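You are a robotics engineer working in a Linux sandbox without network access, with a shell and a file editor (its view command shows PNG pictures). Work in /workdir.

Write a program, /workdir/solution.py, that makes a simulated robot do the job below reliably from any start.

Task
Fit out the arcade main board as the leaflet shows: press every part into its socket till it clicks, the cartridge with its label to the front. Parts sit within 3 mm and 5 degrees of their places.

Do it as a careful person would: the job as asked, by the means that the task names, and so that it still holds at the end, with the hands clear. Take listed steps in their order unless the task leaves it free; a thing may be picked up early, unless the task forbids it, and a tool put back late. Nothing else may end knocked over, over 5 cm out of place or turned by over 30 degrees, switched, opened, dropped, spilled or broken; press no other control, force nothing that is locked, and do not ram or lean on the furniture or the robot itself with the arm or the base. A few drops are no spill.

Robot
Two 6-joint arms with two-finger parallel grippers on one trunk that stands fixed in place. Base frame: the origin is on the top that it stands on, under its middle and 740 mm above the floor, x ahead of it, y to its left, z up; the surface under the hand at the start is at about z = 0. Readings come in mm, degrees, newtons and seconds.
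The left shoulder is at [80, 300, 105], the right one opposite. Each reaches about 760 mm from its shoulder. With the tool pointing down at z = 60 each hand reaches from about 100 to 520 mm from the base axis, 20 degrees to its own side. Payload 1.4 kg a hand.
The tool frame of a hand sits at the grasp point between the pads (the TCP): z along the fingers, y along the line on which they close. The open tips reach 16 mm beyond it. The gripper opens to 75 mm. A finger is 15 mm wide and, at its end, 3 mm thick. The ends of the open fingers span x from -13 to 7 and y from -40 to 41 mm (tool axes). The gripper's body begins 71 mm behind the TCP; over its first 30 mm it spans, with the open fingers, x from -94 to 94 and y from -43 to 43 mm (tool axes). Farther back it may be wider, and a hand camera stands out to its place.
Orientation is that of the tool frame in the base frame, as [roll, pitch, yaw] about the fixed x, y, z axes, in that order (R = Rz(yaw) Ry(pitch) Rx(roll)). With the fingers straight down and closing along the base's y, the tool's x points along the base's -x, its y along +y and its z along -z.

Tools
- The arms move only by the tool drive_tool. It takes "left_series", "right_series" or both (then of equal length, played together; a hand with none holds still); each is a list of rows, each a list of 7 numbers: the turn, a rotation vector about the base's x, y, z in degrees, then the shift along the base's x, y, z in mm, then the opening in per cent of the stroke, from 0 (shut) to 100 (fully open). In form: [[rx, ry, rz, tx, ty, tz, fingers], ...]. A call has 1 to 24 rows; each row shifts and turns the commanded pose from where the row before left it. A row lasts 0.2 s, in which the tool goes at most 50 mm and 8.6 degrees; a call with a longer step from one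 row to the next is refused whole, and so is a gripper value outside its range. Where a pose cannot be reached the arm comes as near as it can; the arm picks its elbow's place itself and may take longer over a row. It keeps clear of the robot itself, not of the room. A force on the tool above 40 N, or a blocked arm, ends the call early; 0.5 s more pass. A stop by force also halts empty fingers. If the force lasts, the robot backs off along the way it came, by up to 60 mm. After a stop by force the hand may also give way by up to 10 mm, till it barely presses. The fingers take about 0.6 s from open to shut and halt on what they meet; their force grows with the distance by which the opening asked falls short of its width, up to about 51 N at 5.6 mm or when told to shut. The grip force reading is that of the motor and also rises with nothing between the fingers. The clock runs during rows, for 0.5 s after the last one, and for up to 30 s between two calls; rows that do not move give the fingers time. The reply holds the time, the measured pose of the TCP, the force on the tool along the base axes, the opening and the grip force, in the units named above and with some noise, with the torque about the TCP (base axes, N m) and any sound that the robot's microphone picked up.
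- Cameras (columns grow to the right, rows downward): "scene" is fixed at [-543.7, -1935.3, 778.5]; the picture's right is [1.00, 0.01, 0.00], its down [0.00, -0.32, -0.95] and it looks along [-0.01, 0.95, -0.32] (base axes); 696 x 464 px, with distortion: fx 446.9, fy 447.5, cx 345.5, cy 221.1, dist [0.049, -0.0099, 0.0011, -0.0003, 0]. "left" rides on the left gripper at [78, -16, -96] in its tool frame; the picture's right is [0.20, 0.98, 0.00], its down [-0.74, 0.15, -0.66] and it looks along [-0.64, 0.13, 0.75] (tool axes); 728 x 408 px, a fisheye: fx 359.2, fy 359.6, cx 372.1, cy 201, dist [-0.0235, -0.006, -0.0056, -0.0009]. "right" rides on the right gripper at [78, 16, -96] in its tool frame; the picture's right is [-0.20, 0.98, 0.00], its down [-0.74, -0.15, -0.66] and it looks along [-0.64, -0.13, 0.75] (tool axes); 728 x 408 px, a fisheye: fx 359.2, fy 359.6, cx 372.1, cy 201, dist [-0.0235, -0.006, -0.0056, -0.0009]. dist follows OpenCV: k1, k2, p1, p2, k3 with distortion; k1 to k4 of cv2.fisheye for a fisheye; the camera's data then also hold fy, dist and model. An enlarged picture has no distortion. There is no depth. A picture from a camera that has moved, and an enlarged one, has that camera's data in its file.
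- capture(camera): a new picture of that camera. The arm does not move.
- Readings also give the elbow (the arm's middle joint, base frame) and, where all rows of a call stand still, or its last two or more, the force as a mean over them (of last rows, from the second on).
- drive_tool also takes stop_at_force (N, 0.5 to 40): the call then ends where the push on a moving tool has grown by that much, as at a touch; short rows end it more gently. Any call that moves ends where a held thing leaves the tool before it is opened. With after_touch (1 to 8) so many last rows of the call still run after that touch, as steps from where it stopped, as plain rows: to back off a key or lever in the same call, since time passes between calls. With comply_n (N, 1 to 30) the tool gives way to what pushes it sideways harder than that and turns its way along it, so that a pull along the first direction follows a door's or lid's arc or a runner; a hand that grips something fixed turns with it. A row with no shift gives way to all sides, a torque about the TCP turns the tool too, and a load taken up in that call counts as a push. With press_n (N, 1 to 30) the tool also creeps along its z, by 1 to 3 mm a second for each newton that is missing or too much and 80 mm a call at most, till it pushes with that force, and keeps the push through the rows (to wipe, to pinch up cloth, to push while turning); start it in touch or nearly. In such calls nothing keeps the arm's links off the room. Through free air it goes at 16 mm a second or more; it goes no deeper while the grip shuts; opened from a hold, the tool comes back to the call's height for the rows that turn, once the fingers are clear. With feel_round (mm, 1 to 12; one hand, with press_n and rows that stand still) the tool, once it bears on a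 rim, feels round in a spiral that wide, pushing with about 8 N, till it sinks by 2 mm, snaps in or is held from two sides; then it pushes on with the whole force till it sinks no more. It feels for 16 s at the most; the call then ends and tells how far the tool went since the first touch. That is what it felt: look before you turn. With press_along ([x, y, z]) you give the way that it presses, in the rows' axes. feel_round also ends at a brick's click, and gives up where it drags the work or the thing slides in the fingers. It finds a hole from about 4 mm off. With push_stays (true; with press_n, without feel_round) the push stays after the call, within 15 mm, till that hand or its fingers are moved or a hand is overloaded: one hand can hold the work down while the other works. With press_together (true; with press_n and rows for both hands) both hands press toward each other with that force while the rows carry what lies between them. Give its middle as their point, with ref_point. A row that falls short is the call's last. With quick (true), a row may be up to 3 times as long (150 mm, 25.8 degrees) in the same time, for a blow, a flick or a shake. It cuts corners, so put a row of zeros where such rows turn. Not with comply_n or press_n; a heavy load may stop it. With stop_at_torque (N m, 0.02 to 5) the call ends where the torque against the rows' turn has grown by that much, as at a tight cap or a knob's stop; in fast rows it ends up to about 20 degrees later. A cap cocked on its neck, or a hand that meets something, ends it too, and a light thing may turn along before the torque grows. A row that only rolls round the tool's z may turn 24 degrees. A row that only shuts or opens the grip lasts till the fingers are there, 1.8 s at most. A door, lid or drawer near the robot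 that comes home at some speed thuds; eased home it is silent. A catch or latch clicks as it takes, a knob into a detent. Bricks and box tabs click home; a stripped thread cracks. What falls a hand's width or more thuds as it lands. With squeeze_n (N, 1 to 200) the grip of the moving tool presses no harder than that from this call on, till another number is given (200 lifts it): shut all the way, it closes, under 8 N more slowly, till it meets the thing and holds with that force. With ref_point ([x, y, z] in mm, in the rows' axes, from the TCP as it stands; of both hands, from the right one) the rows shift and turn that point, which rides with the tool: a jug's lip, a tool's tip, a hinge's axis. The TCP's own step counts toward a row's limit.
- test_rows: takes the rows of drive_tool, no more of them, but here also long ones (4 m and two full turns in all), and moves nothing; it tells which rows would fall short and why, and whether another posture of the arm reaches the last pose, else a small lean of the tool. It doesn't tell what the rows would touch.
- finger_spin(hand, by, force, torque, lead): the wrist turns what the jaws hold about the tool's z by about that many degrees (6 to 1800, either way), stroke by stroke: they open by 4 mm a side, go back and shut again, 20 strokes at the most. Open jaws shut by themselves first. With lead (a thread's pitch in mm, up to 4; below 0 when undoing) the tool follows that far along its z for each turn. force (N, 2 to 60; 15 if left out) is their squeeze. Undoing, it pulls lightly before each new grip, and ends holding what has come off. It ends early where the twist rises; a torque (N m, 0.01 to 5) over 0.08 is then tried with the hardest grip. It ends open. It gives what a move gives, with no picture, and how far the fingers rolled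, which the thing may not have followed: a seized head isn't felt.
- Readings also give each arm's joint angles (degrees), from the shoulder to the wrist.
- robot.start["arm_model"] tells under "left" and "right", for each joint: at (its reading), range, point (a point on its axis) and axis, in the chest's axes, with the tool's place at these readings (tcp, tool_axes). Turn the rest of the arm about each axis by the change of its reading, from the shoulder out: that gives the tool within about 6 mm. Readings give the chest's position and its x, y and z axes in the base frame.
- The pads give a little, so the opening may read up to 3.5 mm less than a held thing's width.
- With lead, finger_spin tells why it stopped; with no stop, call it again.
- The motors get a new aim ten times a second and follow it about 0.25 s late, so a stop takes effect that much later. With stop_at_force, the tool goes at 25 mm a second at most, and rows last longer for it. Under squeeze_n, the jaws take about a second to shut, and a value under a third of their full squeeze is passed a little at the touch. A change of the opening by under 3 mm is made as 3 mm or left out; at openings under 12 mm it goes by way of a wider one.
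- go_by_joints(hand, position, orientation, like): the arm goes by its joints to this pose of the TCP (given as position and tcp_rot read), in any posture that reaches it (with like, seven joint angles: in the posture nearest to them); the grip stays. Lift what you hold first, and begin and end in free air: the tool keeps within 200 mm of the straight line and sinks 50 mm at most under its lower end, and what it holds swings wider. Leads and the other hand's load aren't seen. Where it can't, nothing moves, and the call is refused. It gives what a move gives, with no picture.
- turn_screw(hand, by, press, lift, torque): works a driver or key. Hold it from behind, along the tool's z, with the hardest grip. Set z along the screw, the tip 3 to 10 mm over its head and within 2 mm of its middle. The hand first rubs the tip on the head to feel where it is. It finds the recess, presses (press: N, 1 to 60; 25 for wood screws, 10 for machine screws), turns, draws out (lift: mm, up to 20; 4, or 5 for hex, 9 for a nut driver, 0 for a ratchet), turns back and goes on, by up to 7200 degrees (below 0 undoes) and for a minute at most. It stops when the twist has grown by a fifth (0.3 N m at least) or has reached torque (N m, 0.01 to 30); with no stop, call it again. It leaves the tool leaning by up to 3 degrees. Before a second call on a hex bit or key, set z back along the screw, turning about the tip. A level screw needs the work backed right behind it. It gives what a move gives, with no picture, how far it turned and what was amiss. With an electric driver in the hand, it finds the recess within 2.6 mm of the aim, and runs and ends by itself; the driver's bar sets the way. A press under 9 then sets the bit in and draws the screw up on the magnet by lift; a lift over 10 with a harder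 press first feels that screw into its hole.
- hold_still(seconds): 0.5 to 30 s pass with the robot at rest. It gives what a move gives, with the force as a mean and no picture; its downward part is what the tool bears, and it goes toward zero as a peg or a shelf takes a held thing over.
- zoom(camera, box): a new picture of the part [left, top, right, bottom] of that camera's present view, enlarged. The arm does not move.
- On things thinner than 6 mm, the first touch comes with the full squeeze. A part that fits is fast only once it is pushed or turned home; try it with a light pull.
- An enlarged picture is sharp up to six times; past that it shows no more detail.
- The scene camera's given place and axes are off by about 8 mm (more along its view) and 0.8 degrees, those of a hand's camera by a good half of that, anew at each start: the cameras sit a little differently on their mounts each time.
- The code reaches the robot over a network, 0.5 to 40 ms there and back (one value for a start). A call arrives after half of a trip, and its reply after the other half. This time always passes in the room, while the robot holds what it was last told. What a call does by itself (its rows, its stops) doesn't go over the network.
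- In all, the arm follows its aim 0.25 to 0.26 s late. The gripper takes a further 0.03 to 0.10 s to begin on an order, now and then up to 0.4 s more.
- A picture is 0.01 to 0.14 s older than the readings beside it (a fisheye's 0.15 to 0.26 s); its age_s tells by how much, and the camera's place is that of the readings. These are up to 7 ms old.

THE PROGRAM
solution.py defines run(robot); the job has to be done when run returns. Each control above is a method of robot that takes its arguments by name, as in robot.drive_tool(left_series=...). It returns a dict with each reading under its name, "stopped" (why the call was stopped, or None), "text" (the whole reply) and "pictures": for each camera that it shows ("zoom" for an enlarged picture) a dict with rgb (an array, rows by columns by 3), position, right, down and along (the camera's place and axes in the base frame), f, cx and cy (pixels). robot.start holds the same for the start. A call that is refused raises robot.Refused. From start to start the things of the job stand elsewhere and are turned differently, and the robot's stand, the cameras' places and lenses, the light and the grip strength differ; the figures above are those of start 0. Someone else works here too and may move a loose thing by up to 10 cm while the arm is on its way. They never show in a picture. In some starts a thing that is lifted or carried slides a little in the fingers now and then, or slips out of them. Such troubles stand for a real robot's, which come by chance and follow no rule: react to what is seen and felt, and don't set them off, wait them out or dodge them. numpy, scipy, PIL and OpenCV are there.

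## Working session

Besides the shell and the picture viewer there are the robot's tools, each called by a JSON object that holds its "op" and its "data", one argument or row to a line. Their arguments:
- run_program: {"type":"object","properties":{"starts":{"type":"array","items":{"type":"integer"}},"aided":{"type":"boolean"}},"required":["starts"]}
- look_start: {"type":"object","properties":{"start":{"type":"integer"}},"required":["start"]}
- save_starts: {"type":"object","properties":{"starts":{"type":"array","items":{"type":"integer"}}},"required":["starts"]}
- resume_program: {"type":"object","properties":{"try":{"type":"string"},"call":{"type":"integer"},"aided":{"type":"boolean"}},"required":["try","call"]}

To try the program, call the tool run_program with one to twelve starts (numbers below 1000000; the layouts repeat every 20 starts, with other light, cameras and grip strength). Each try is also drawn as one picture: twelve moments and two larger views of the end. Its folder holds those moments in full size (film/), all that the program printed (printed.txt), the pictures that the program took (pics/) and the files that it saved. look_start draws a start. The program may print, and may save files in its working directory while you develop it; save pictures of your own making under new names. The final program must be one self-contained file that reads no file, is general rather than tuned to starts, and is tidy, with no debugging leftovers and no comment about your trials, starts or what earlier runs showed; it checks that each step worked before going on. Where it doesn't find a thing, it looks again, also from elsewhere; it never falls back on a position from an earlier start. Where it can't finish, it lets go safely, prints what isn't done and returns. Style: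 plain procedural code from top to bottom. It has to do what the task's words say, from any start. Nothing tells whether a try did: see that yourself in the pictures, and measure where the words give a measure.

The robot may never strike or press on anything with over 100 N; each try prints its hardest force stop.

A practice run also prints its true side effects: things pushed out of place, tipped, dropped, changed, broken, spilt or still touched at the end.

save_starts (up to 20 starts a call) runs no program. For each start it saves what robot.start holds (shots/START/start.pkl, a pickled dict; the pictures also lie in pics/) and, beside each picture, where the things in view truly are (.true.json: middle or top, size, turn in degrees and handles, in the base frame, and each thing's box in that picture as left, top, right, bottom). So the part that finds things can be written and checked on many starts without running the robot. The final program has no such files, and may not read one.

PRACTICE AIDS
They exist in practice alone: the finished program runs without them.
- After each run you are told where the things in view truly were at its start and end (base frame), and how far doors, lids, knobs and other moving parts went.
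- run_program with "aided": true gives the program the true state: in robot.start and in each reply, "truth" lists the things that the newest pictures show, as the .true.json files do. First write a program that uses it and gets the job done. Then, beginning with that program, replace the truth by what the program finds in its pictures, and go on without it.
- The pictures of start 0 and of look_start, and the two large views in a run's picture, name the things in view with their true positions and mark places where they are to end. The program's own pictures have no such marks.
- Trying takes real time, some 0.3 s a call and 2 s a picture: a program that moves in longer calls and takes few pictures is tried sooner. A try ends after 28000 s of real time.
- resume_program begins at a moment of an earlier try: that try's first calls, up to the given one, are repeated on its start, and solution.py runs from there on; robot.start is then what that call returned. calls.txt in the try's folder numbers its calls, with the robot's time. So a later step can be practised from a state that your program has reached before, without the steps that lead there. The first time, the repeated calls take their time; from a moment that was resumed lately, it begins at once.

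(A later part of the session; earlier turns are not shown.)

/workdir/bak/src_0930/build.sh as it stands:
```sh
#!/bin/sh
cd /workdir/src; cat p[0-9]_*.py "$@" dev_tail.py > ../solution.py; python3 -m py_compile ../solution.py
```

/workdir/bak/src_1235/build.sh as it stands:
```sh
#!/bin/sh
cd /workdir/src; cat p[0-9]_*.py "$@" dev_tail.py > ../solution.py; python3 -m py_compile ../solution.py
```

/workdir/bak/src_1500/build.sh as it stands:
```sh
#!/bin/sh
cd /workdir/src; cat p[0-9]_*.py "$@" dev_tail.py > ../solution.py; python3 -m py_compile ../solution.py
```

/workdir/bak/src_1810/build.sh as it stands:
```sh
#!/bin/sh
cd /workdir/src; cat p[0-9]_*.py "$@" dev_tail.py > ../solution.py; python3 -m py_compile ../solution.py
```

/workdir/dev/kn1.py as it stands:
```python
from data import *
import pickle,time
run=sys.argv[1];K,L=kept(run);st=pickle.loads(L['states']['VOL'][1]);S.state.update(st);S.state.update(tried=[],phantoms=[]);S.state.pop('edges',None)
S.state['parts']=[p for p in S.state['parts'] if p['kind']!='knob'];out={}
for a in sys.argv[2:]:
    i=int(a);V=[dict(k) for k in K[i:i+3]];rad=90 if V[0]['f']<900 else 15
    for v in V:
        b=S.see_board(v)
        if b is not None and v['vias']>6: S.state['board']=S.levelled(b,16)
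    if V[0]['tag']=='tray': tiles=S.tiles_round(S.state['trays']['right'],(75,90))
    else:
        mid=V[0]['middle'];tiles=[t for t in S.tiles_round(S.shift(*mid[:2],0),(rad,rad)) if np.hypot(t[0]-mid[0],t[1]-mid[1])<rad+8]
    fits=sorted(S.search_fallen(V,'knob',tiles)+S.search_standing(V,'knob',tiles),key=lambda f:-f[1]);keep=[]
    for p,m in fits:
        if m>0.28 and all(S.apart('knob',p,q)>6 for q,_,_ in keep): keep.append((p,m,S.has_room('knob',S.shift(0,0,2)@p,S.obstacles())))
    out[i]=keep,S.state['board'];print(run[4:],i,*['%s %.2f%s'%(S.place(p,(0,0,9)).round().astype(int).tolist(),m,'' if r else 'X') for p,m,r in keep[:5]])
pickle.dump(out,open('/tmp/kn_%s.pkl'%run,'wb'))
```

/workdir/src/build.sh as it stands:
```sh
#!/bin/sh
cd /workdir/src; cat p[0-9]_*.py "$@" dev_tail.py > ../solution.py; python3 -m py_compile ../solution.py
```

```bash
cd /workdir/src; cat p0_head.py; cat p4_parts.py
```

```text
"""Fit out the arcade main board: every part pressed into its socket, in the leaflet's order.

Lengths are in mm, angles in degrees, forces in N.  A pose is a 4 x 4 matrix in the base frame.
The yellow vias of the board tell where a hand's camera truly is; from them the program learns
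the errors of both arms, and it aims each part by a picture that shows part and board together.
"""
import itertools

import cv2
import numpy as np
from scipy.optimize import least_squares
from scipy.spatial import ConvexHull, cKDTree
from scipy.spatial.transform import Rotation

# ---------------------------------------------------------------------------------------------
# The robot

SIDE = {"left": 1, "right": -1}
OTHER = {"left": "right", "right": "left"}
JOINT_LOW = np.array([-140.0, -85.0, -86.0, -176.0, -86.0, -117.0])
JOINT_HIGH = np.array([140.0, 115.0, 83.0, -3.0, 86.0, 117.0])
# Degrees by which each joint gives way to one N m.
JOINT_GIVE = np.array([0.72, 0.74, 0.82, 6.5, 6.4, 5.7])
# Degrees of command that each joint's friction swallows, and a shake that dies away through them.
STICTION = np.array([0.25, 0.7, -0.7, 0.35, 0.35, 0.35])
SHAKE = (2.3, -2.0, 1.7, -1.4, 1.2, -1.0, 0.8, -0.6)
# Above this height the fingers pass over everything on the bench.
CLEAR_HEIGHT = 90.0
# Where an idle hand waits: ahead, and out to its own side.
PARK = (230.0, 400.0)
# This near the hand, its shadow makes a white or dark part look like the tray.
SHADOW = 75.0
STROKE = 75.0
LEANS = (0, -10, 10, -20, 20, -30, 30)
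# The views of the board that tell an arm's errors: height, roll, sideways lean, aim off its middle (2).
VIEWS = ((125, 70, 8, -30, 30), (95, 30, -10, 40, 40), (95, -30, 0, -50, 0),
         (120, -80, 8, 0, -30), (95, -60, -8, 20, 40), (100, 0, 8, -20, -40))
# Where a part is aimed next, along and across the fingers, as long as it meets the socket's rim.
SEARCH = ((0, 0), (0, 0), (0, 0), (1.5, 0), (-1.5, 0), (0, 0), (0, 1.5), (0, -1.5), (3, 0), (-3, 0))
# How far back a hand waits before the two meet.
STAND_OFF = 80.0
# How far the fingertips reach beyond the TCP.
TIP = 16.0
# Sections of a finger: height along the tool's z, least x, thickness.
FINGER = np.array([(16, -5.5, 2.5), (0, -22, 7), (-16, -40, 11), (-38, -71, 17), (-55, -95, 29)])
# Errors of an arm: joint zeros (6), sag of joints 2 to 5 per N m (4), lean and shift of its
# foot (2 + 3), turn and shift of its camera (3 + 3).
ERROR_MEAN = np.r_[np.zeros(6), 0.02, 0.1, 0.8, 0.7, np.zeros(11)]
ERROR_SPREAD = np.r_[[2.0] * 6, 0.05, 0.08, 0.3, 0.3, 0.8, 0.8, [1.0] * 3, [0.3] * 3, [3.0] * 3]

# ---------------------------------------------------------------------------------------------
# The board: origin in the middle of its blue face, x to the right, y to the back

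PCB_TOP = 16.0
VIAS = np.array([
    (-107.75, 51.54), (-102.90, -24.80), (-92.05, 43.49), (-84.48, 36.69), (-82.03, -0.63),
    (-81.73, -54.67), (-72.44, -43.36), (-57.50, -69.86), (-57.19, 48.65), (-57.17, 52.07),
    (-54.16, -5.63), (-53.52, 23.65), (-53.47, -42.82), (-42.73, -33.21), (-42.32, 12.62),
    (-36.30, 38.20), (-20.73, 64.06), (-17.31, -43.21), (-14.88, -37.37), (-8.84, 30.86),
    (-5.31, -73.65), (-1.86, -55.06), (-0.44, -34.79), (7.70, -41.78), (8.38, 25.58),
    (10.72, 49.11), (12.38, 44.48), (17.26, 39.56), (21.22, -10.64), (22.82, -23.66),
    (29.55, -21.66), (38.97, -4.93), (40.26, 44.34), (51.54, 22.90), (53.23, -40.48),
    (55.54, 45.34), (57.94, 61.29), (58.07, -49.07), (58.68, 13.61), (61.67, 58.86),
    (62.53, -35.01), (62.94, 52.45), (62.96, -3.43), (69.66, -23.35), (75.93, -62.61),
    (75.95, -65.25), (80.48, -7.37), (83.52, -11.64), (84.24, -23.94), (100.47, -45.62),
    (100.74, -39.60), (101.05, -59.78), (106.07, -8.02), (107.65, 37.88), (108.30, 72.44),
    (116.21, 13.34), (119.15, -11.22)])
BOARD_HALF = np.array([128.0, 88.0])
TRAY_HALF = np.array([85.0, 98.0])
TRAY_FLOOR = 5.0
# The nests in the trays, by the socket whose part each holds; axes as the board's.
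NESTS = {
    "left": {"CPU": (42, -45), "SOUND": (-42, -50), "RAM 2": (-36, 10), "RAM 1": (-36, 66), "GAME": (45, 45)},
    "right": {"USB": (48, -12), "KEYS": (-48, 50), "STICK": (0, 50), "K1": (-48, -60), "K2": (0, -60),
              "K3": (48, -60), "VOL": (48, 50), "5 A": (-48, -12), "10 A": (0, -12)},
}

# The sockets in the leaflet's order: the part that each takes, its x and y, and the heights of
# its floor and its mouth.
SOCKETS = {
    "CPU": ("heat sink", -10, -3, -0.2, 4.8),
    "SOUND": ("sound card", -88, -8, -0.2, 5.8),
    "RAM 2": ("memory card", -78, 30, -0.2, 5.8),
    "RAM 1": ("memory card", -78, 62, -0.2, 5.8),
    "GAME": ("cartridge", 24, 58, -0.2, 11.8),
    "USB": ("dongle", 96, -26, -0.2, 8.8),
    "KEYS": ("plug", 96, 56, -0.2, 6.8),
    "STICK": ("plug", 96, 14, -0.2, 6.8),
    "K1": ("relay", -98, -54, -0.2, 6.8),
    "K2": ("relay", -62, -54, -0.2, 6.8),
    "K3": ("relay", -26, -54, -0.2, 6.8),
    "VOL": ("knob", 90, -60, 6.0, 16.0),
    "5 A": ("orange fuse", 46, -56, -0.2, 6.8),
    "10 A": ("red fuse", 12, -56, -0.2, 6.8),
}

# ---------------------------------------------------------------------------------------------
# The parts: origin in the middle of the foot, x along the long side, the front towards -y.
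#   half: half length and width of the body, which reaches from low to top
#   edge: its rounding; taper: by how much it is narrower below
#   foot: half length and width below the body; sole: the height at which it is seen to end
#   tips: height of the fingertips that press it home; waist: of the pads that hand it over
#   free: how far it sinks into its socket under a light push, at the least; push: the most it gets
#   hue: range of its colour; plain: the foot has it too; flats: that of the faces without fins
#   sign: the hue of the contacts or of the fins' ends, which tell which way round it is
#   mark: dark spots that only the front has
#   sure: the likeness that a clear picture of it reaches

KINDS = {
    "heat sink": dict(half=(20, 20), low=0, top=24, edge=0, foot=(20, 20), tips=9, waist=6,
                      free=3, push=27, hue="striped", flats="white", sign="striped", sure=0.45),
    "sound card": dict(half=(21, 0.8), low=0, top=36, edge=0, foot=(21, 0.8), tips=16, waist=7,
                       free=3, push=22, hue=(-20, 11), sign=(15, 70), sure=0.46),
    "memory card": dict(half=(34, 0.8), low=0, top=31, edge=0, foot=(34, 0.8), tips=14, waist=7,
                        free=3, push=22, hue=(100, 170), sign=(15, 70), sure=0.46),
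    "cartridge": dict(half=(28, 6), low=12, top=62, edge=1.5, foot=(26, 4), sole=0.5, tips=38, waist=24,
                      free=3, push=32, hue=(36, 65), sure=0.5, plain=True,
                      mark=[(x, z) for x in (-19, -16, 16, 19) for z in (33, 39, 45)]),
    "dongle": dict(half=(8.5, 4), low=10, top=35, edge=1.5, foot=(6, 2.3), sole=1.1, tips=18, waist=12,
                   free=0.5, push=22, hue="white", sure=0.4),
    "plug": dict(half=(12, 7), low=7, top=23, edge=0.6, foot=(10, 3.5), sole=0.5, tips=10, waist=7.5,
                 free=0.5, push=22, hue=(100, 170), sure=0.55, plain=True),
    "relay": dict(half=(11, 9), low=7, top=29, edge=1.0, foot=(8, 6), sole=0.75, tips=13, waist=9,
                  free=0.5, push=22, hue=(205, 245), sure=0.55),
    "knob": dict(half=(10, 10), low=0, top=18, edge=1.0, foot=(10, 10), tips=5, waist=4,
                 free=3, push=22, hue="dark", sure=0.34),
    "orange fuse": dict(half=(10, 3), low=8.3, top=21, edge=0.3, foot=(7.5, 1.7), sole=1.7, tips=10, waist=8.5,
                        free=0.5, push=22, hue=(11, 36), sure=0.5, taper=0.6),
    "red fuse": dict(half=(10, 3), low=8.3, top=21, edge=0.3, foot=(7.5, 1.7), sole=1.7, tips=10, waist=8.5,
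                     free=0.5, push=22, hue=(-20, 11), sure=0.5, taper=0.6),
}
# The two faces of each fin of the heat sink, by their x.
FINS = [fin + face for fin in np.linspace(-19.4, 19.4, 9) for face in (-0.6, 0.6)]
TRAY_KINDS = {"left": list(KINDS)[:4], "right": list(KINDS)[4:]}

# What the program knows at present; run() fills it.
state = {}


# ---------------------------------------------------------------------------------------------
# Convex solids, each a list of planes (outward normal and offset)

def box(pose, half, low, top):
    normals = np.vstack([pose[:3, :3].T, -pose[:3, :3].T])
    return np.c_[normals, -normals @ pose[:3, 3] - (half[0], half[1], top, half[0], half[1], -low)]


def part_solid(kind, pose):
    model = KINDS[kind]
    return box(pose, np.maximum(model["half"], 2), 0, model["top"])


def part_corners(kind):
    x, y = KINDS[kind]["half"]
    return np.array(list(itertools.product((-x, x), (-y, y), (0, KINDS[kind]["top"]))), float)


def ring(radius, height, count=24):
    angles = np.arange(count) * 2 * np.pi / count
    return np.c_[radius * np.cos(angles), radius * np.sin(angles), np.full(count, height)]


def seat(name):
    """The pose of the seated part in the board's frame."""
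    return shift(*SOCKETS[name][1:4])


def board_solids(filled):
    """The board, its sockets and the parts in the filled ones, in the board's frame."""
    solids = [box(np.eye(4), BOARD_HALF, -10, -3)]
    for name, (kind, x, y, floor, mouth) in SOCKETS.items():
        outside = (7, 7) if kind == "knob" else np.add(KINDS[kind]["foot"], 2.9)
        solids.append(box(shift(x, y, 0), outside, 0, floor if kind == "knob" else mouth))
        if name in filled:
            solids.append(part_solid(kind, seat(name)))
    return solids + [box(shift(x, y, 0), (4, 4), 0, 9) for x, y in ((-27, 38), (64, 30), (68, -35))]


def tray_solids(side):
    """The rim and the nests of a tray, in the base frame."""
    solids = []
    for sign in (1, -1):
        solids.append(box(shift(sign * (TRAY_HALF[0] - 1.5), 0, 0), (1.5, TRAY_HALF[1]), 0, 9))
        solids.append(box(shift(0, sign * (TRAY_HALF[1] - 1.5), 0), (TRAY_HALF[0], 1.5), 0, 9))
    for name, (x, y) in NESTS[side].items():
        kind, _, _, floor, mouth = SOCKETS[name]
        outside = (3, 3) if kind == "knob" else np.add(KINDS[kind]["foot"], 3.5)
        solids.append(box(shift(x, y, TRAY_FLOOR), outside, 0, min(mouth - floor, 9)))
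    return carried(state["trays"][side], solids)


def trunk():
    return [box(np.eye(4), (50, 50), 0, 600)]


def robot_solids():
    """The trunk and the feet of the arms."""
    return trunk() + [box(shift(60, 300 * side, 0), (40, 102), 0, 20) for side in SIDE.values()]


def leaflet_stand():
    """The space behind the trays, where the leaflet leans back on its stand."""
    return [np.array([[-0.93, 0, 0.37, 0.93 * (tray[0, 3] + TRAY_HALF[1] + 50)]])
            for side, tray in state["trays"].items() if side == "right"]


def obstacles(but=None):
    """All that stands on the bench, in the base frame, except one loose part and its nest."""
    solids = [solid for side in state["trays"] for solid in tray_solids(side)]
    solids += carried(state["board"], board_solids(state["filled"])) + leaflet_stand()
    if but is not None and but["nested"]:
        solids = [solid for solid in solids if clearance(place(but["pose"], [(0, 0, 3)]), [solid]) > 0]
    return solids + [part_solid(part["kind"], part["pose"]) for part in state["parts"] if part is not but]


def has_room(kind, pose, solids):
    """Tells whether a loose part could be at this pose: not deep in the solids, nor one that is seated."""
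    model = KINDS[kind]
    seated = [part_solid(kind, state["board"] @ seat(name)) for name in state["filled"] if SOCKETS[name][0] == kind]
    if clearance(place(pose, [middle_of(kind)]), seated) < (6 if abs(pose[2, 2]) > 0.9 else 2):
        return False
    x, y = np.maximum(np.subtract(model["half"], 2.5), 0)
    section = list(itertools.product(np.linspace(-x, x, 7), (-y, 0, y)))
    if kind == "knob":
        section = [(0, 0), *ring(x, 0)[:, :2]]
    inside = [(*spot, z) for spot in section for z in np.linspace(model["low"] + 2.5, model["top"] - 2.5, 6)]
    return clearance(place(pose, inside), solids) > -0.5


def floor_at(point):
    """The height of the tray, the board or the bench under a point."""
    floors = [(tray, TRAY_HALF, TRAY_FLOOR) for tray in state["trays"].values()]
    for pose, half, height in floors + [(state["board"], BOARD_HALF, PCB_TOP)]:
        if np.all(np.abs(place(inverse(pose), (*point[:2], 0))[:2]) < half):
            return height
    return 0.0


def carried(pose, solids):
    return [planes @ inverse(pose) for planes in solids]


def hand_points(width):
    """Points all over the fingers and under the gripper's body, in the tool's frame."""
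    points = []
    for z in (16, 13, 10, 6, 2, -2, -7, -12, -18, -24, -31, -39, -47, -55):
        back, thick = (np.interp(-z, -FINGER[:, 0], FINGER[:, i]) for i in (1, 2))
        ys = width / 2 + np.linspace(0, thick, int(thick / 4) + 2)
        points += [(x, side * y, z) for x in (back, 5.7) for y in ys for side in (1, -1)]
        points += [(x, side * y, z) for x in np.arange(back, 5.7, 3.0 if z > -10 else 6.0)
                   for y in ys[[0, -1]] for side in (1, -1)]
    points += [(x, y, -71) for x in np.linspace(-94, 94, 25) for y in np.linspace(-43, 43, 9)]
    return np.array(points + [(110, y, -96) for y in (-40, 0, 40)], float)


def clearance(points, solids):
    """About how far the nearest of the points is from the solids."""
    return min(((points @ planes[:, :3].T + planes[:, 3]).max(1).min() for planes in solids), default=99.0)


def finger_solids(pose, width):
    solids = []
    for side in (1, -1):
        for lower, upper in ((0, 3), (2, 5)):
            corners = [(x, side * (width / 2 + y), z) for z, back, thick in FINGER[lower:upper]
                       for x in (back, 5.7) for y in (0, thick)]
            solids.append(np.unique(ConvexHull(place(pose, corners)).equations.round(5), axis=0))
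    return solids


def hand_solids(width):
    """Fingers, body and camera of a hand, in the tool's frame."""
    return finger_solids(np.eye(4), width) + [box(shift(8, 0, 0), (102, 43), -130, -71)]


def hidden(eye, points, solids, margin):
    """Tells for each point whether one of the solids stands between it and the eye."""
    behind = np.zeros(len(points), bool)
    for planes in solids:
        rate = (points - eye) @ planes[:, :3].T
        meets = -(planes[:, :3] @ eye + planes[:, 3] - margin) / np.where(rate == 0, 1e-9, rate)
        enters, leaves = np.where(rate < 0, meets, 0).max(1), np.where(rate < 0, 1, meets).min(1)
        behind |= enters < np.minimum(leaves, 1)
    return behind


# ---------------------------------------------------------------------------------------------
# Matching the outline of a part to pictures

def colour_mask(picture, hue):
    """How much each pixel, from 0 to 1, looks like a part of this hue."""
    maps = picture.setdefault("maps", {})
    if maps.get("hue") == hue:
        return maps["mask"]
    if "hsv" not in maps:
        rgb = cv2.GaussianBlur(picture["rgb"].astype(np.float32), (0, 0), 0.9)
< truncated lines 297-381 >
... only its short edges tell where a card ends, so they count for more.
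        lines += 6 * [line for line in lines if np.linalg.norm(line[0] - line[1]) < 2]
    if model["low"]:
        lines += [line for line in prism_lines(*model["foot"], model["sole"], model["low"]) if line[3][2] < 1]
    return along_lines(lines, spacing)


def foot_edges(kind):
    """The edges that tell which way round a part is: contacts, the ends of fins, the knob's hole, a stub."""
    (x, y), low = KINDS[kind]["foot"], KINDS[kind]["low"]
    if "card" in kind:
        lines = [((at, side * y, 1), (at, side * y, 4), (0, side, 0), (0, side, 0))
                 for at in np.arange(3 - x, x - 3, 0.7) for side in (1, -1)]
    elif kind == "heat sink":
        lines = comb_lines(11, 20)
    elif kind == "knob":
        lines = [(a, b, -UP, -UP) for a, b, _, face in prism_lines(3.2, 3.2, 0, 1, 16) if face[2] < 0]
    else:
        lines = [line for line in prism_lines(x, y, KINDS[kind].get("sole", 0), low) if line[3][2] < 1]
    return along_lines(lines, 0.7)


def outline(picture, kind, pose, lowest=0.0, solids=(), spacing=2.0):
    """The edge points of a part that a picture shows, with their outward normals in the picture.

    rim marks those where the part's hue ends; share tells how much of all is in sight.
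    """
    edges, maps = state.setdefault("edges", {}), picture.setdefault("maps", {})
    model, view = KINDS[kind], inverse(picture["camera"]) @ pose
    eye = inverse(view)[:3, 3]
    toppled = kind == "heat sink" and pose[2, 2] < 0.7
    if (kind, spacing, toppled) not in edges:
        edges[kind, spacing, toppled] = part_edges(kind, spacing, toppled)
    if "screens" not in maps:
        plate = carried(state["board"], board_solids(())[:1])
        maps["screens"] = finger_solids(picture["tool"], picture["width"]) + plate
    points, along, first, second = edges[kind, spacing, toppled]
    rays, stub = eye - points, points[:, 2] < model["low"]
    faces = np.array([(rays * first).sum(1) > 0, (rays * second).sum(1) > 0])
    rim, bend = faces.sum(0) == 1, (first * second).sum(1)
    out = np.cross(along, rays)
    out *= (np.where((out * (first + second)).sum(1) > 0, 1, -1) / np.linalg.norm(out, axis=1))[:, None]
    points = points + model["edge"] * ~stub[:, None] * np.where(rim[:, None], out, (first + second) / 2 ** 0.5)
    front = (rim | faces.all(0) & ((bend < 0.5) | (bend == 1))) & (points[:, 2] >= lowest - 0.01)
    if model["low"] > lowest:
        halves = [(box(np.eye(4), model["half"], model["low"], model["top"]), stub),
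                  (box(np.eye(4), model["foot"], model["sole"], model["low"]), ~stub)]
        for solid, others in halves:
            front &= ~(others & hidden(eye, points, [solid], 0.3))
            if "plain" in model:
                rim &= ~(others & hidden(eye, points - rays, [solid], 0.3))
        rim &= ~stub | ("plain" in model)
    if kind == "knob":
        brow = faces.all(0) & (second[:, 2] != 0)
        out[brow] *= np.sign(out[brow, 2:] * second[brow, 2:])
        rim = brow | rim & (faces[0] | (second[:, 2] == 0))
    if toppled:
        rim = points[:, 2] < 0.1 if eye[2] < 0 and pose[2, 2] < -0.7 else front
    if "card" in kind:
        rim &= points[:, 2] > 5
    points, along, out, rim = points[front], along[front], out[front], rim[front]
    spots = pixels(picture, place(view, points))
    ahead = pixels(picture, place(view, points + 0.1 * along)) - spots
    lengths = np.linalg.norm(ahead, axis=1) + 1e-9
    normals = ahead[:, ::-1] * (1, -1) / lengths[:, None]
    normals *= np.sign(((pixels(picture, place(view, points + 0.1 * out)) - spots) * normals).sum(1))[:, None]
    shown = (spots > 4).all(1) & (spots < np.array(picture["rgb"].shape[1::-1]) - 5).all(1)
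    shown &= ~hidden(picture["camera"][:3, 3], place(pose, points), [*maps["screens"], *solids], 0.7)
    shaded = model["hue"] in ("white", "dark") and np.linalg.norm((picture["tool"] - pose)[:3, 3]) < SHADOW
    return dict(points=points[shown], normals=normals[shown], rim=rim[shown], lengths=lengths[shown],
                hue=model["hue"], edges_only=toppled or shaded, share=lengths[shown].sum() / lengths.sum())


def likeness(picture, drawn, poses, blur):
    """How well, up to 1, an outline matches the picture at each of these poses; blur is in mm."""
    points, normals, rim, lengths, hue = (drawn[key] for key in ("points", "normals", "rim", "lengths", "hue"))
    if rim.sum() < 3:
        return np.zeros(len(poses))
    views = inverse(picture["camera"]) @ poses
    seen = points @ views[:, :3, :3].transpose(0, 2, 1) + views[:, None, :3, 3]
    edges, colour = edge_maps(picture, hue, blur * picture["f"] / max(seen[..., 2].mean(), 50))
    spots = pixels(picture, seen)
    u, v = normals.T
    sharp = np.sqrt((sample(edges, spots) * np.c_[u * u, 2 * u * v, v * v]).sum(2).clip(0))
    colour = sample(colour, spots)
    step = -(colour[:, rim, :2] * normals[rim]).sum(2) @ lengths[rim] / lengths[rim].sum()
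    share = 0 if drawn["edges_only"] else 0.5 if blur > 0.4 else 0.3
    weights = np.where(rim, 1.0, 0.6) * lengths
    return (1 - share) * sharp @ weights / weights.sum() + share * step


def motions(steps):
    """Many small poses at once, as nudge() gives one."""
    poses = np.tile(np.eye(4), (len(steps), 1, 1))
    poses[:, :3, :3] = Rotation.from_rotvec(steps[:, :3], degrees=True).as_matrix()
    poses[:, :3, 3] = steps[:, 3:]
    return poses


def fit_part(pictures, kind, pose, frame, spread, blurs, stiff=0.004, lowest=0.0, solids=()):
    """Improves a part's pose; gives it with its likeness.

    The pose may turn and shift along the axes of the frame by about the six spreads.
    """
    random, spread = np.random.default_rng(0), np.asarray(spread, float)
    mean, scatter, inner = np.zeros(6), np.eye(6), inverse(frame) @ pose
    for blur in blurs:
        best = frame @ nudge(mean * spread) @ inner
        drawn = [outline(picture, kind, best, lowest, solids, 1.0 if blur < 0.5 else 2.0) for picture in pictures]
        shares = np.array([each["share"] for each in drawn]) + 1e-6
        for _ in range(4):
            tries = np.vstack([mean, mean + random.standard_normal((250, 6)) @ np.linalg.cholesky(scatter).T])
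            poses = frame @ motions(tries * spread) @ inner
            match = shares @ [likeness(picture, each, poses, blur)
                              for picture, each in zip(pictures, drawn)] / shares.sum()
            elite = tries[np.argsort(stiff * (tries ** 2).sum(1) - match)[:20]]
            mean = elite.mean(0)
            scatter = 0.2 * scatter + 1.1 * np.cov(elite.T) + 1e-6 * np.eye(6)
        scatter = 1.5 * scatter + np.diag(np.minimum(0.3 * blur / (spread + 1e-9), 0.3) ** 2)
    return frame @ nudge(mean * spread) @ inner, match.max()


def middle_of(kind):
    return np.array([0, 0, (KINDS[kind]["low"] + KINDS[kind]["top"]) / 2])


def about_middle(kind, pose):
    """The level frame at the middle of a part's body."""
    return level(*place(pose, middle_of(kind)), heading(pose))


def underside(kind, pose):
    """The height of a part's lowest point."""
    model = KINDS[kind]
    if kind == "knob":
        return place(pose, [(0, 0, 0), (0, 0, model["top"])])[:, 2].min() - 10 * np.hypot(*pose[2, :2])
    corners = [(x * half[0], y * half[1], z) for x in (1, -1) for y in (1, -1) for half, z in
               ((model["foot"], 0), (model["half"], model["low"]), (model["half"], model["top"]))]
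    return place(pose, corners)[:, 2].min()


def upright(pose):
    return pose[2, 2] > 0.94


def rests(kind):
    """The ways a part can rest on a floor, its middle over the origin; the upright one first."""
    ways = [np.eye(4), turn(0, 90), turn(0, 180), turn(1, 90)][:2 if "card" in kind or kind == "knob" else 4]
    return [shift(*-place(way, middle_of(kind))[:2], -underside(kind, way)) @ way for way in ways]


def coarse_poses(pictures, kind, tiles, ways, heights, solids):
    """Distinct poses on these tiles at which a part's outline roughly matches, the best first."""
    model, found, poses = KINDS[kind], [], []
    offsets = np.array(list(itertools.product(range(-7, 8, 2), range(-7, 8, 2), heights)))
    slides = motions(np.c_[np.zeros((len(offsets), 3)), offsets])
    for rest in ways:
        hue = model.get("flats", model["hue"]) if rest[2, 1] + rest[2, 2] < 0.5 else model["hue"]
        masks = [cv2.dilate(edge_maps(picture, hue, 4)[1][..., 2], np.ones((45, 45))) for picture in pictures]
        tops = np.array(tiles) + (0, 0, place(rest, part_corners(kind))[:, 2].max() - 4)
        shade = [sample(mask, pixels(picture, place(inverse(picture["camera"]), tops))[None])[0]
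                 for picture, mask in zip(pictures, masks)]
        circle = 1 if kind == "knob" and upright(rest) else 360 if len(ways) > 2 and abs(rest[2, 2]) < 0.5 else 180
        yaws = range(0, circle, 6 if model["half"][0] > 15 else 12)
        for tile in np.nonzero(np.sort(shade, 0)[-2:].mean(0) > (0.3 if kind != "knob" else 0.1))[0]:
            best = 0, None
            for yaw in yaws:
                pose = level(*tiles[tile], yaw) @ rest
                drawn = [outline(picture, kind, pose, sunk_in(kind, pose), spacing=4.0) for picture in pictures]
                shares = np.array([each["share"] for each in drawn])
                match = shares @ [likeness(picture, each, slides @ pose, 1.3)
                                  for picture, each in zip(pictures, drawn)] / (0.3 + shares.sum())
                if match.max() > best[0]:
                    best = match.max(), slides[match.argmax()] @ pose
            if best[0] > 0.15 and has_room(kind, shift(0, 0, 9) @ best[1], solids):
                found.append(best)
    for _, pose in sorted(found, key=lambda each: -each[0]):
        if all(apart(kind, pose, other) > 9 or np.abs(pose - other)[2, :3].max() > 0.5 for other in poses):
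            poses.append(pose)
    return poses[:5 * len(ways)]


def refined(pictures, kind, poses, spread, blurs):
    """These poses fitted to the pictures, each with its likeness, the best first."""
    fits = [fit_part(pictures, kind, pose, about_middle(kind, pose), spread, blurs, lowest=sunk_in(kind, pose))
            for pose in poses]
    return sorted(fits, key=lambda fit: -fit[1])


def search_standing(pictures, kind, tiles):
    poses = coarse_poses(pictures, kind, tiles, rests(kind)[:1], (0,), ())
    return refined(pictures, kind, poses, (1, 1, 4, 1, 1, 1), (1.0, 0.6))


def search_fallen(pictures, kind, tiles):
    """Fits of a part that rests in any way: on the floor, on top of a nest or socket, or leaning on one."""
    spread, blurs, leaning = (9, 9, 6, 2, 2, 2), (1.6, 1.0, 1.0, 0.6), []
    fits = refined(pictures, kind, coarse_poses(pictures, kind, tiles, rests(kind), (0, 5), obstacles()), spread, blurs)
    for (pose, _), axis, lean in itertools.product(fits[:3], (0, 1), (-20, 20)):
        middle = about_middle(kind, pose)
        pose = middle @ turn(axis, lean) @ inverse(middle) @ pose
        leaning.append(shift(0, 0, floor_at(middle[:2, 3]) - underside(kind, pose)) @ pose)
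    return [(pose, match * min(sum(outline(picture, kind, pose)["share"] for picture in pictures) / 1.4, 1))
            for pose, match in fits + refined(pictures, kind, leaning, spread, (2.5, *blurs))]


def apart(kind, pose, other):
    return np.linalg.norm(place(pose - other, middle_of(kind)))


def sunk_in(kind, pose):
    """How much of a part's outline a nest may hide from below."""
    return (6.0 if "card" in kind else KINDS[kind]["low"]) * upright(pose)


def foot_signs(picture, kind, pose):
    """Above zero if the picture shows the part's foot where this pose has it, below if it doesn't."""
    model, view = KINDS[kind], inverse(picture["camera"]) @ pose
    points, along, first, second = foot_edges(kind)
    eye = inverse(view)[:3, 3]
    spots = pixels(picture, place(view, points))
    shown = np.maximum(((eye - points) * first).sum(1), ((eye - points) * second).sum(1)) > 20
    shown &= (spots > 4).all(1) & (spots < len(picture["rgb"]) - 5).all(1)
    shown &= ~hidden(picture["camera"][:3, 3], place(pose, points), finger_solids(picture["tool"], picture["width"]), 1)
    if model["low"]:
        shown &= ~hidden(eye, points, [box(np.eye(4), model["half"], model["low"], model["top"])], 0.5)
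    u, v = (pixels(picture, place(view, points + 0.1 * along)) - spots).T
    edges = sample(edge_maps(picture, model["hue"], 0.4 * picture["f"] / view[2, 3])[0], spots[None])[0]
    sharp = np.sqrt((edges * np.c_[v * v, -2 * u * v, u * u]).sum(1).clip(0) / (u * u + v * v + 1e-12))
    signs = (shown * (sharp - 0.3)).mean()
    if "sign" in model:
        there = sample(colour_mask(picture, model["sign"]), spots[None])[0]
        signs += min(4 * (shown * there).mean(), 0.6) - 0.4 * shown.mean()
    return signs


def foot_first(pictures, kind, pose, leans):
    """Of the ways in which a part's body fills about the same place, the one that its foot bears out.

    A heat sink, whose bare edges other things have too, may turn out to be none: then it gives None.
    """
    model, middle, best = KINDS[kind], shift(*middle_of(kind)), (0.55 if kind == "heat sink" else 0.0, None)
    size = np.array([*model["half"], (model["top"] - model["low"]) / 2])
    for (axis, angle), spin, lean in itertools.product(((0, 0), (0, 90), (0, 180), (0, 270), (1, 90), (1, 270)),
                                                       (0,) if kind == "knob" else (0, 90), leans):
        way = turn(axis, angle) @ turn(2, spin)
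        unlike = np.abs(np.abs(way[:3, :3] @ size) - size).max()
        if unlike > 3.1:
            continue
        trial = pose @ middle @ way @ turn(0, lean) @ inverse(middle)
        same = "card" in kind and lean == 0 and unlike < 0.1
        spread, blurs = ((1, 1, 1, 0.4, 0.4, 0.4), (0.4,)) if same else ((5, 5, 4, 2, 2, 2), (1.6, 1.0, 0.6, 0.4))
        trial, match = fit_part(pictures, kind, trial, about_middle(kind, trial), spread, blurs,
                                lowest=sunk_in(kind, trial))
        gap = underside(kind, trial) - floor_at(place(trial, middle_of(kind)))
        signs = np.mean([foot_signs(picture, kind, trial) for picture in pictures])
        flat = np.abs(trial[2, :3]).max() > 0.99
        score = match + signs + 0.06 * upright(trial) + 0.05 * flat - 0.03 * max(-gap - 2, 0) - 0.006 * max(gap - 2, 0)
        say("      way", axis, angle, spin, lean, "match %.2f signs %.2f gap %.1f score %.2f" % (match, signs, gap, score), "tilt %.0f" % np.degrees(np.arccos(trial[2, 2])))  #D
        if score > best[0]:
            best = score, trial
    return best[1]


def tiles_round(middle, half):
    """Points on the floor, 15 mm apart, over a rectangle about a level pose."""
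    points = [place(middle, (x, y, 0)) for x in np.arange(-half[0], half[0] + 1, 15)
              for y in np.arange(-half[1], half[1] + 1, 15)]
    return [(x, y, floor_at((x, y))) for x, y, _ in points]
```

```bash
cd /workdir/src; ./build.sh; cd ../dev; (timeout 550 python3 kn1.py 037_start0 97 100 156 159 171 180 192 207) 2>&1 | tail -12
```

```text
start0 97 [179, -151, 27] 0.41 [169, -70, 21] 0.29X [78, -211, 9] 0.28
start0 100 [180, -151, 27] 0.45
start0 156 [84, -274, 18] 0.39 [165, -241, 12] 0.33
start0 159 [305, -304, 14] 0.46X [305, -394, 13] 0.37X [350, -395, 15] 0.33X
start0 171 [275, -103, 30] 0.42X [275, -109, 30] 0.36X [298, -296, 15] 0.35X [270, -270, 13] 0.31X [230, -156, 26] 0.30X
start0 180 [301, -400, 8] 0.51X [296, -404, 17] 0.38X [300, -405, 12] 0.38X
start0 192 [300, -296, 12] 0.36X [165, -240, 12] 0.34 [275, -112, 33] 0.31X [271, -271, 12] 0.31X [229, -156, 26] 0.29X
start0 207 [165, -30, 16] 0.63X [169, -1, 25] 0.41X [160, -70, 23] 0.36X [171, -5, 29] 0.35 [160, -105, 23] 0.35X
```

```bash
cd /workdir/src; cat p5_look.py; cat p9_run.py
```

```text
# ---------------------------------------------------------------------------------------------
# Looking round

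def view_pose(hand, target, height, roll=0.0, side=0.0, ahead=-0.3):
    """A reachable pose from which the camera looks at a point from a tool height, or None."""
    for lean in range(0, 41, 5):
        pose = facing(hand, *target[:2], height, roll, lean, side)
        for _ in range(3):
            camera = pose @ lens_mount(hand)
            ray = camera[:3, :3] @ (0, ahead, 1)
            hit = camera[:3, 3] + ray * (target[2] - camera[2, 3]) / ray[2]
            pose = facing(hand, *(pose[:2, 3] + target[:2] - hit[:2]), height, roll, lean, side)
        if (reach(hand, pose) > 4 and in_bounds(hand, pose)
                and clearance(place(pose, hand_points(STROKE)), trunk() + leaflet_stand()) > 15):
            return pose
    return None


def use(hand):
    """Gets the other hand out of the way."""
    if state["busy"] not in (None, hand):
        park(state["busy"])
    state["busy"] = hand


def find_board(hand):
    """Looks for the board from afar, then for its vias; tells whether it was found."""
    use(hand)
    for x, y, z in ((250, 220, 155), (300, 110, 140), (330, 300, 140), (220, 40, 130)):
        fly(hand, eased(hand, facing(hand, x, y * SIDE[hand], z, 0, 3)), None if state["held"][hand] else STROKE)
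        middle = blue_patch(wide_picture(hand))
        pose = None if middle is None else view_pose(hand, middle, 130)
        if pose is not None:
            fly(hand, pose)
            picture = zoom(hand, 0, -0.25, 0.55)
            board = see_board(picture)
            if board is not None:
                note_view(picture, board)
                if not state["calibrated"][hand]:
                    fit_arms()
                return True
    return False


def calibrate(hand):
    """Looks at the board from several sides and learns the arm's errors from it."""
    use(hand)
    pictures = []
    for height, roll, side, dx, dy in VIEWS:
        aim = state["board"][:3, 3] + (dx, dy * SIDE[hand], 0)
        pose = view_pose(hand, aim, height, roll * SIDE[hand], side)
        if pose is not None and fly(hand, pose, STROKE):
            pictures.append(zoom(hand, 0, -0.25, 0.55))
            board = see_board(pictures[-1])
            if board is not None:
                note_view(pictures[-1], board)
            elif not find_board(hand):
                return
    fit_arms()
    if hand not in state["tips"] and len(pictures) > 2:
        tips = find_fingertips(hand, pictures)
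        if tips is not None:
            state["tips"][hand] = tips
            fit_arms()
    state["calibrated"][hand] = True
    say(hand, "vias", [p["vias"] for p in pictures], "tips", hand in state["tips"])  #D


def find_tray(hand):
    use(hand)
    pictures = []
    for x, y in ((250, 290), (330, 220), (300, 380), (240, 160), (210, 400), (380, 300)):
        fly(hand, eased(hand, facing(hand, x, y * SIDE[hand], 160)), STROKE)
        pictures.append(zoom(hand, 0, -0.4, 0.8))
        tray = see_tray(hand, pictures) if len(pictures) > 1 else None
        if tray is not None:
            state["trays"][hand] = tray
            return True
    return False


def front_first(pictures, kind, pose):
    """The pose, turned half round if the part's front mark is on its other side."""
    model, darkness, weights = KINDS[kind], np.zeros(2), np.zeros(2)
    ways = [pose, pose @ turn(2, 180)]
    for picture, way in itertools.product(pictures, (0, 1)):
        eye = picture["camera"][:3, 3]
        points = place(ways[way], [(x, -model["half"][1], z) for x, z in model["mark"]])
        slant = (points.mean(0) - eye) @ ways[way][:3, 1] / np.linalg.norm(points.mean(0) - eye)
        spots = pixels(picture, place(inverse(picture["camera"]), points))
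        shown = ~hidden(eye, points, finger_solids(picture["tool"], picture["width"]), 1.0)
        shown &= (spots > 0).all(1) & (spots < len(picture["rgb"])).all(1)
        if slant > 0.1 and shown.any():
            dark = 1 - sample(colour_mask(picture, model["hue"]), spots[None, shown]).mean()
            darkness[way] += slant * shown.mean() * (dark - 0.3)
            weights[way] += slant * shown.mean()
    say("   front", kind, (darkness / (weights + 1e-9)).round(2), weights.round(2))  #D
    return ways[int(darkness[1] > darkness[0])]


def views_of(point, half):
    """Pictures of a place from three sides; half is the tangent of half their field."""
    for hand in sorted(SIDE, key=lambda hand: -SIDE[hand] * point[1]):
        target = np.array([*point[:2], floor_at(point) + 10])
        poses = [view_pose(hand, target, 130, roll, 0, -0.45) for roll in (0, 75, -75)]
        poses = [pose for pose in poses if pose is not None]
        if len(poses) > 1:
            use(hand)
            return [zoom(hand, 0, -0.4, half) for pose in poses if fly(hand, pose, STROKE)]
    return []


def side_of(kind):
    return "left" if kind in TRAY_KINDS["left"] else "right"


def lacking(kind):
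    """How many parts of a kind are neither seated nor found."""
    needed = sum(socket[0] == kind and name not in state["filled"] for name, socket in SOCKETS.items())
    return needed - len(known(kind))


def nest_of(kind, pose, within):
    """The nest or empty socket in which a part at this pose stands, as the pose of its foot; or None."""
    places = [(name, state["trays"][side] @ shift(x, y, TRAY_FLOOR))
              for side in state["trays"] for name, (x, y) in NESTS[side].items()]
    places += [(name, state["board"] @ seat(name)) for name in SOCKETS if name not in state["filled"]]
    for name, nest in places:
        skew = wrap(2 * (heading(pose) - heading(nest))) / 2
        if (KINDS[SOCKETS[name][0]]["foot"] == KINDS[kind]["foot"] and pose[2, 2] > 0.996
                and np.linalg.norm((pose - nest)[:2, 3]) < within and (abs(skew) < 4.5 or kind == "knob")):
            return nest
    return None


def note_part(pictures, kind, pose, nest):
    """Lists a part, set down on what it rests on."""
    if "mark" in KINDS[kind]:
        pose = front_first(pictures, kind, pose)
    elif upright(pose) and pose[:3, 0] @ state["board"][:3, 0] < 0:
        pose = pose @ turn(2, 180)
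    floor = floor_at(place(pose, middle_of(kind)))
    if nest is not None:
        skew = wrap(2 * (heading(pose) - heading(nest))) / 2
        pose = levelled(pose, floor if floor == TRAY_FLOOR else pose[2, 3]) @ turn(2, -skew)
    elif pose[2, 2] > 0.996 and abs(pose[2, 3] - floor) < 3:
        pose = levelled(pose, floor)
    elif not upright(pose) and underside(kind, pose) < floor + 3.5:
        pose = shift(0, 0, floor - underside(kind, pose)) @ pose
    state["parts"].append(dict(kind=kind, pose=pose, nested=nest is not None))
    say("  found", kind, pose[:3, 3].round(1), "heading %.0f tilt %.0f" % (heading(pose), np.degrees(np.arccos(min(pose[2, 2], 1)))), "nested" * (nest is not None))  #D


def note_parts(pictures, kind, tiles, standing):
    """Lists the lacking parts of a kind: those that plainly stand, then the likeliest in any way of resting."""
    sure = KINDS[kind]["sure"]
    plain = [(pose, match) for pose, match in standing
             if nest_of(kind, pose, 2.5) is not None or match > sure + 0.08 and "card" not in kind]
    for fits in (plain, None):
        if fits is None and lacking(kind) > 0:
            fits = search_fallen(pictures, kind, tiles) + [(pose, match + 0.03) for pose, match in standing]
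            fits.sort(key=lambda fit: -fit[1])
        say("  fits", kind, [round(float(match), 2) for _, match in fits or ()][:6])  #D
        for pose, match in fits or ():
            nest = nest_of(kind, pose, 2.5)
            solids = obstacles(dict(pose=pose, nested=nest is not None)) + state["phantoms"]
            if (match > min(sure, 0.48) and lacking(kind) > 0 and has_room(kind, shift(0, 0, 2) @ pose, solids)
                    and -4 < underside(kind, pose) - floor_at(place(pose, middle_of(kind))) < 14):
                leans = (0,) if match > sure + 0.08 else (0, -25, 25)
                turned = pose if nest is not None else foot_first(pictures, kind, pose, leans)
                if turned is not None:
                    note_part(pictures, kind, pose if upright(pose) and upright(turned) else turned, nest)


def survey(side):
    """Finds a tray and lists the parts in it anew; tells whether it found the tray."""
    if not find_tray(side):
        return False
    tray = state["trays"][side]
    state["parts"] = [part for part in state["parts"] if part["kind"] not in TRAY_KINDS[side]]
    pictures, tiles = views_of(tray[:3, 3], 0.62), tiles_round(tray, (75, 90))
    for i, picture in enumerate(pictures): keep(picture, "tray", n=COUNT[0] - len(pictures) + 1 + i)  #D
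    standing = {kind: search_standing(pictures, kind, tiles)
                for kind in TRAY_KINDS[side] if lacking(kind) > 0 and pictures}
    # The parts that stand in their nests tell the tray's pose better than its rim does.
    pairs = [(pose, nest_of(kind, pose, 8)) for kind, fits in standing.items() for pose, match in fits[:lacking(kind)]
             if kind != "knob" and match > KINDS[kind]["sure"] - 0.1]
    pairs = [(pose, nest) for pose, nest in pairs if nest is not None]
    if pairs:
        skew = np.median([wrap(2 * (heading(pose) - heading(nest))) / 2 for pose, nest in pairs])
        turned = tray @ turn(2, skew)
        offset = np.median([(pose - turned @ inverse(tray) @ nest)[:2, 3] for pose, nest in pairs], 0)
        state["trays"][side] = shift(*offset, 0) @ turned
        say("  tray by", len(pairs), offset.round(1), round(skew, 1))  #D
    for kind, fits in standing.items():
        note_parts(pictures, kind, tiles, fits)
    return True


def look_for(kind, point, radius):
    """Looks for a lacking part round a point; tells whether it found one."""
    before, pictures = lacking(kind), views_of(point, 0.62 if radius > 50 else 0.28)
    for i, picture in enumerate(pictures): keep(picture, "look", middle=point, n=COUNT[0] - len(pictures) + 1 + i)  #D
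    for picture in pictures:
        # Seated parts must not pass for loose ones, so the board is placed as these very pictures show it.
        board = see_board(picture)
        if board is not None and picture["vias"] > 6:
            state["board"] = levelled(board, PCB_TOP)
    if pictures:
        tiles = [tile for tile in tiles_round(shift(*point[:2], 0), (radius, radius))
                 if np.linalg.norm(np.subtract(tile, point)[:2]) < radius + 8]
        note_parts(pictures, kind, tiles, search_standing(pictures, kind, tiles))
    return lacking(kind) < before


def forget(part):
    state["parts"] = [other for other in state["parts"] if other is not part]


def known(kind):
    return [part for part in state["parts"] if part["kind"] == kind]


def tray_lines():
    """The y of the right tray and of the left one; the work goes on between them."""
    return [state["trays"][side][1, 3] for side in ("right", "left")]


def hunt(kind):
    """Looks for a lacking part in its tray, then ever farther from there and from where it was lost."""
    side = side_of(kind)
    find_board(side)
    if survey(side) and known(kind):
        return True
    tray, (right, left) = state["trays"][side][:3, 3], tray_lines()
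    lost = state["lost"].get(kind, tray)
    spots = [np.array([tray[0] + x, y, 0]) for x in (-125, -20, 85) for y in np.linspace(right - 110, left + 110, 7)]
    spots.sort(key=lambda spot: np.linalg.norm((spot - tray)[:2]) + 2 * np.linalg.norm((spot - lost)[:2]))
    return any(look_for(kind, spot, 90) for spot in spots)


def inspect(part):
    """Takes a closer look at how a fallen part lies; tells whether it is truly there."""
    kind = part["kind"]
    forget(part)
    if look_for(kind, place(part["pose"], middle_of(kind)), 30 if KINDS[kind]["half"][0] > 15 else 15):
        state["parts"][-1]["inspected"] = True
        return True
    state["phantoms"].append(part_solid(kind, part["pose"]))
    return False


# ---------------------------------------------------------------------------------------------
# The job

def get_bearings():
    """Finds board, trays and parts; tells whether all that the work needs is known."""
    park("right")
    for hand in (*SIDE, *SIDE):
        if not state["calibrated"][hand] and find_board(hand):
            calibrate(hand)
    if not all(state["calibrated"].values()):
        return False
    return all(survey(side) for side in reversed(SIDE))


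def plan_for(name, look_ahead):
    """A plan for a socket, after sliding the board if that is needed or worth it; or None."""
    for attempt in range(3):
        for part in state["parts"]:
            part.pop("options", None)
        plan = best_plan(name, state["board"], state["filled"])
        if plan["cost"] < 1000 and (attempt or not look_ahead):
            break
        goal = better_place(list(SOCKETS)[list(SOCKETS).index(name):])
        if goal is None:
            break
        before = state["board"]  #D
        if not slide_board(goal):
            find_board(state["busy"])
        say("SLIDE", before[:2, 3].round(), goal[:2, 3], state["board"][:2, 3].round(), round(heading(state["board"])))  #D
    say(name, round(plan["cost"]), plan.get("way"), "FIRST" * bool(plan.get("first")), "call", len(state["robot"].log))  #D
    return plan if plan["cost"] < 1000 else None


def carry_out(plan, name, sure):
    """Takes a part as planned, by way of the other hand if it lies, and presses it home."""
    part, take, first = plan["part"], plan["take"], plan["first"]
    meeting = first and meeting_place(take, first)
    if first and meeting is None:
        state["tried"] += [plan["way"]] * 30
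        return False
    part["pose"] = plan["pose"]
    if not (pick(part, first or take, sure) and (not first or hand_over(first, take, meeting))
            and insert(name, take["hand"])):
        return False
    state["filled"].append(name)
    let_go(take["hand"])
    return True


def fit_socket(name):
    """Gets a part into a socket, in several attempts if need be."""
    kind, state["phantoms"], state["tried"] = SOCKETS[name][0], [], []
    for attempt in range(8):
        if not known(kind) and not hunt(kind):
            return
        ready = any(upright(part["pose"]) or "inspected" in part for part in known(kind))
        if not ready and not inspect(known(kind)[0]):
            continue
        plan = plan_for(name, name in ("CPU", "USB") and attempt == 0)
        if plan is None:
            find_again(make_room(known(kind)[0]))
        elif carry_out(plan, name, 1.0 if attempt == 0 and not plan["first"] else 0.8):
            return
        else:
            say("  FAILED", name); print("FAILED", name, "held", [h for h in SIDE if state["held"][h]], "call", len(state["robot"].log))  #D
            state["tried"].append(plan["way"])
            find_again(plan["part"])


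def return_board():
    """Slides the board back by as much as the robot has slid it."""
    for _ in range(3):
        goals = [shift(*-share * state["slid"], 0) @ state["board"] for share in (1.0, 0.9, 0.8, 0.7, 0.6)]
        goals = [goal for goal in goals if free_way(state["board"], goal)]
        if np.linalg.norm(state["slid"]) < 25 or not goals:
            return
        if not slide_board(goals[0]):
            find_board(state["busy"])
        say("RETURN", goals[0][:2, 3].round(), state["board"][:2, 3].round(), round(heading(state["board"])), state["slid"].round())  #D


def run(robot):
    state.clear()
    state.update(robot=robot, reply=robot.start, board=None, slid=np.zeros(2), views=[], spell=0, tips={},
                 trays={}, parts=[], filled=[], tried=[], lost={}, phantoms=[], grasps={}, busy=None, clicked=False)
    for key, value in dict(opening=STROKE, errors=ERROR_MEAN, calibrated=False, held=None, slack=np.zeros(6)).items():
        state[key] = dict.fromkeys(SIDE, value)
    state["command"] = {hand: reading(hand) for hand in SIDE}
    state["mount"] = {hand: given_mount(hand, robot.start["pictures"][hand]) for hand in SIDE}
    try:
        if get_bearings():
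            for name in SOCKETS:
                fit_socket(name)
            return_board()
    except Exception as trouble:
        traceback.print_exc()  #D
        print("Broke off:", repr(trouble))
    empty_hands()
    for hand in SIDE:
        park(hand)
    missing = [f"{kind} in {name}" for name, (kind, *_) in SOCKETS.items() if name not in state["filled"]]
    print("Not done: " + ", ".join(missing) if missing else "All parts have clicked home.")
```

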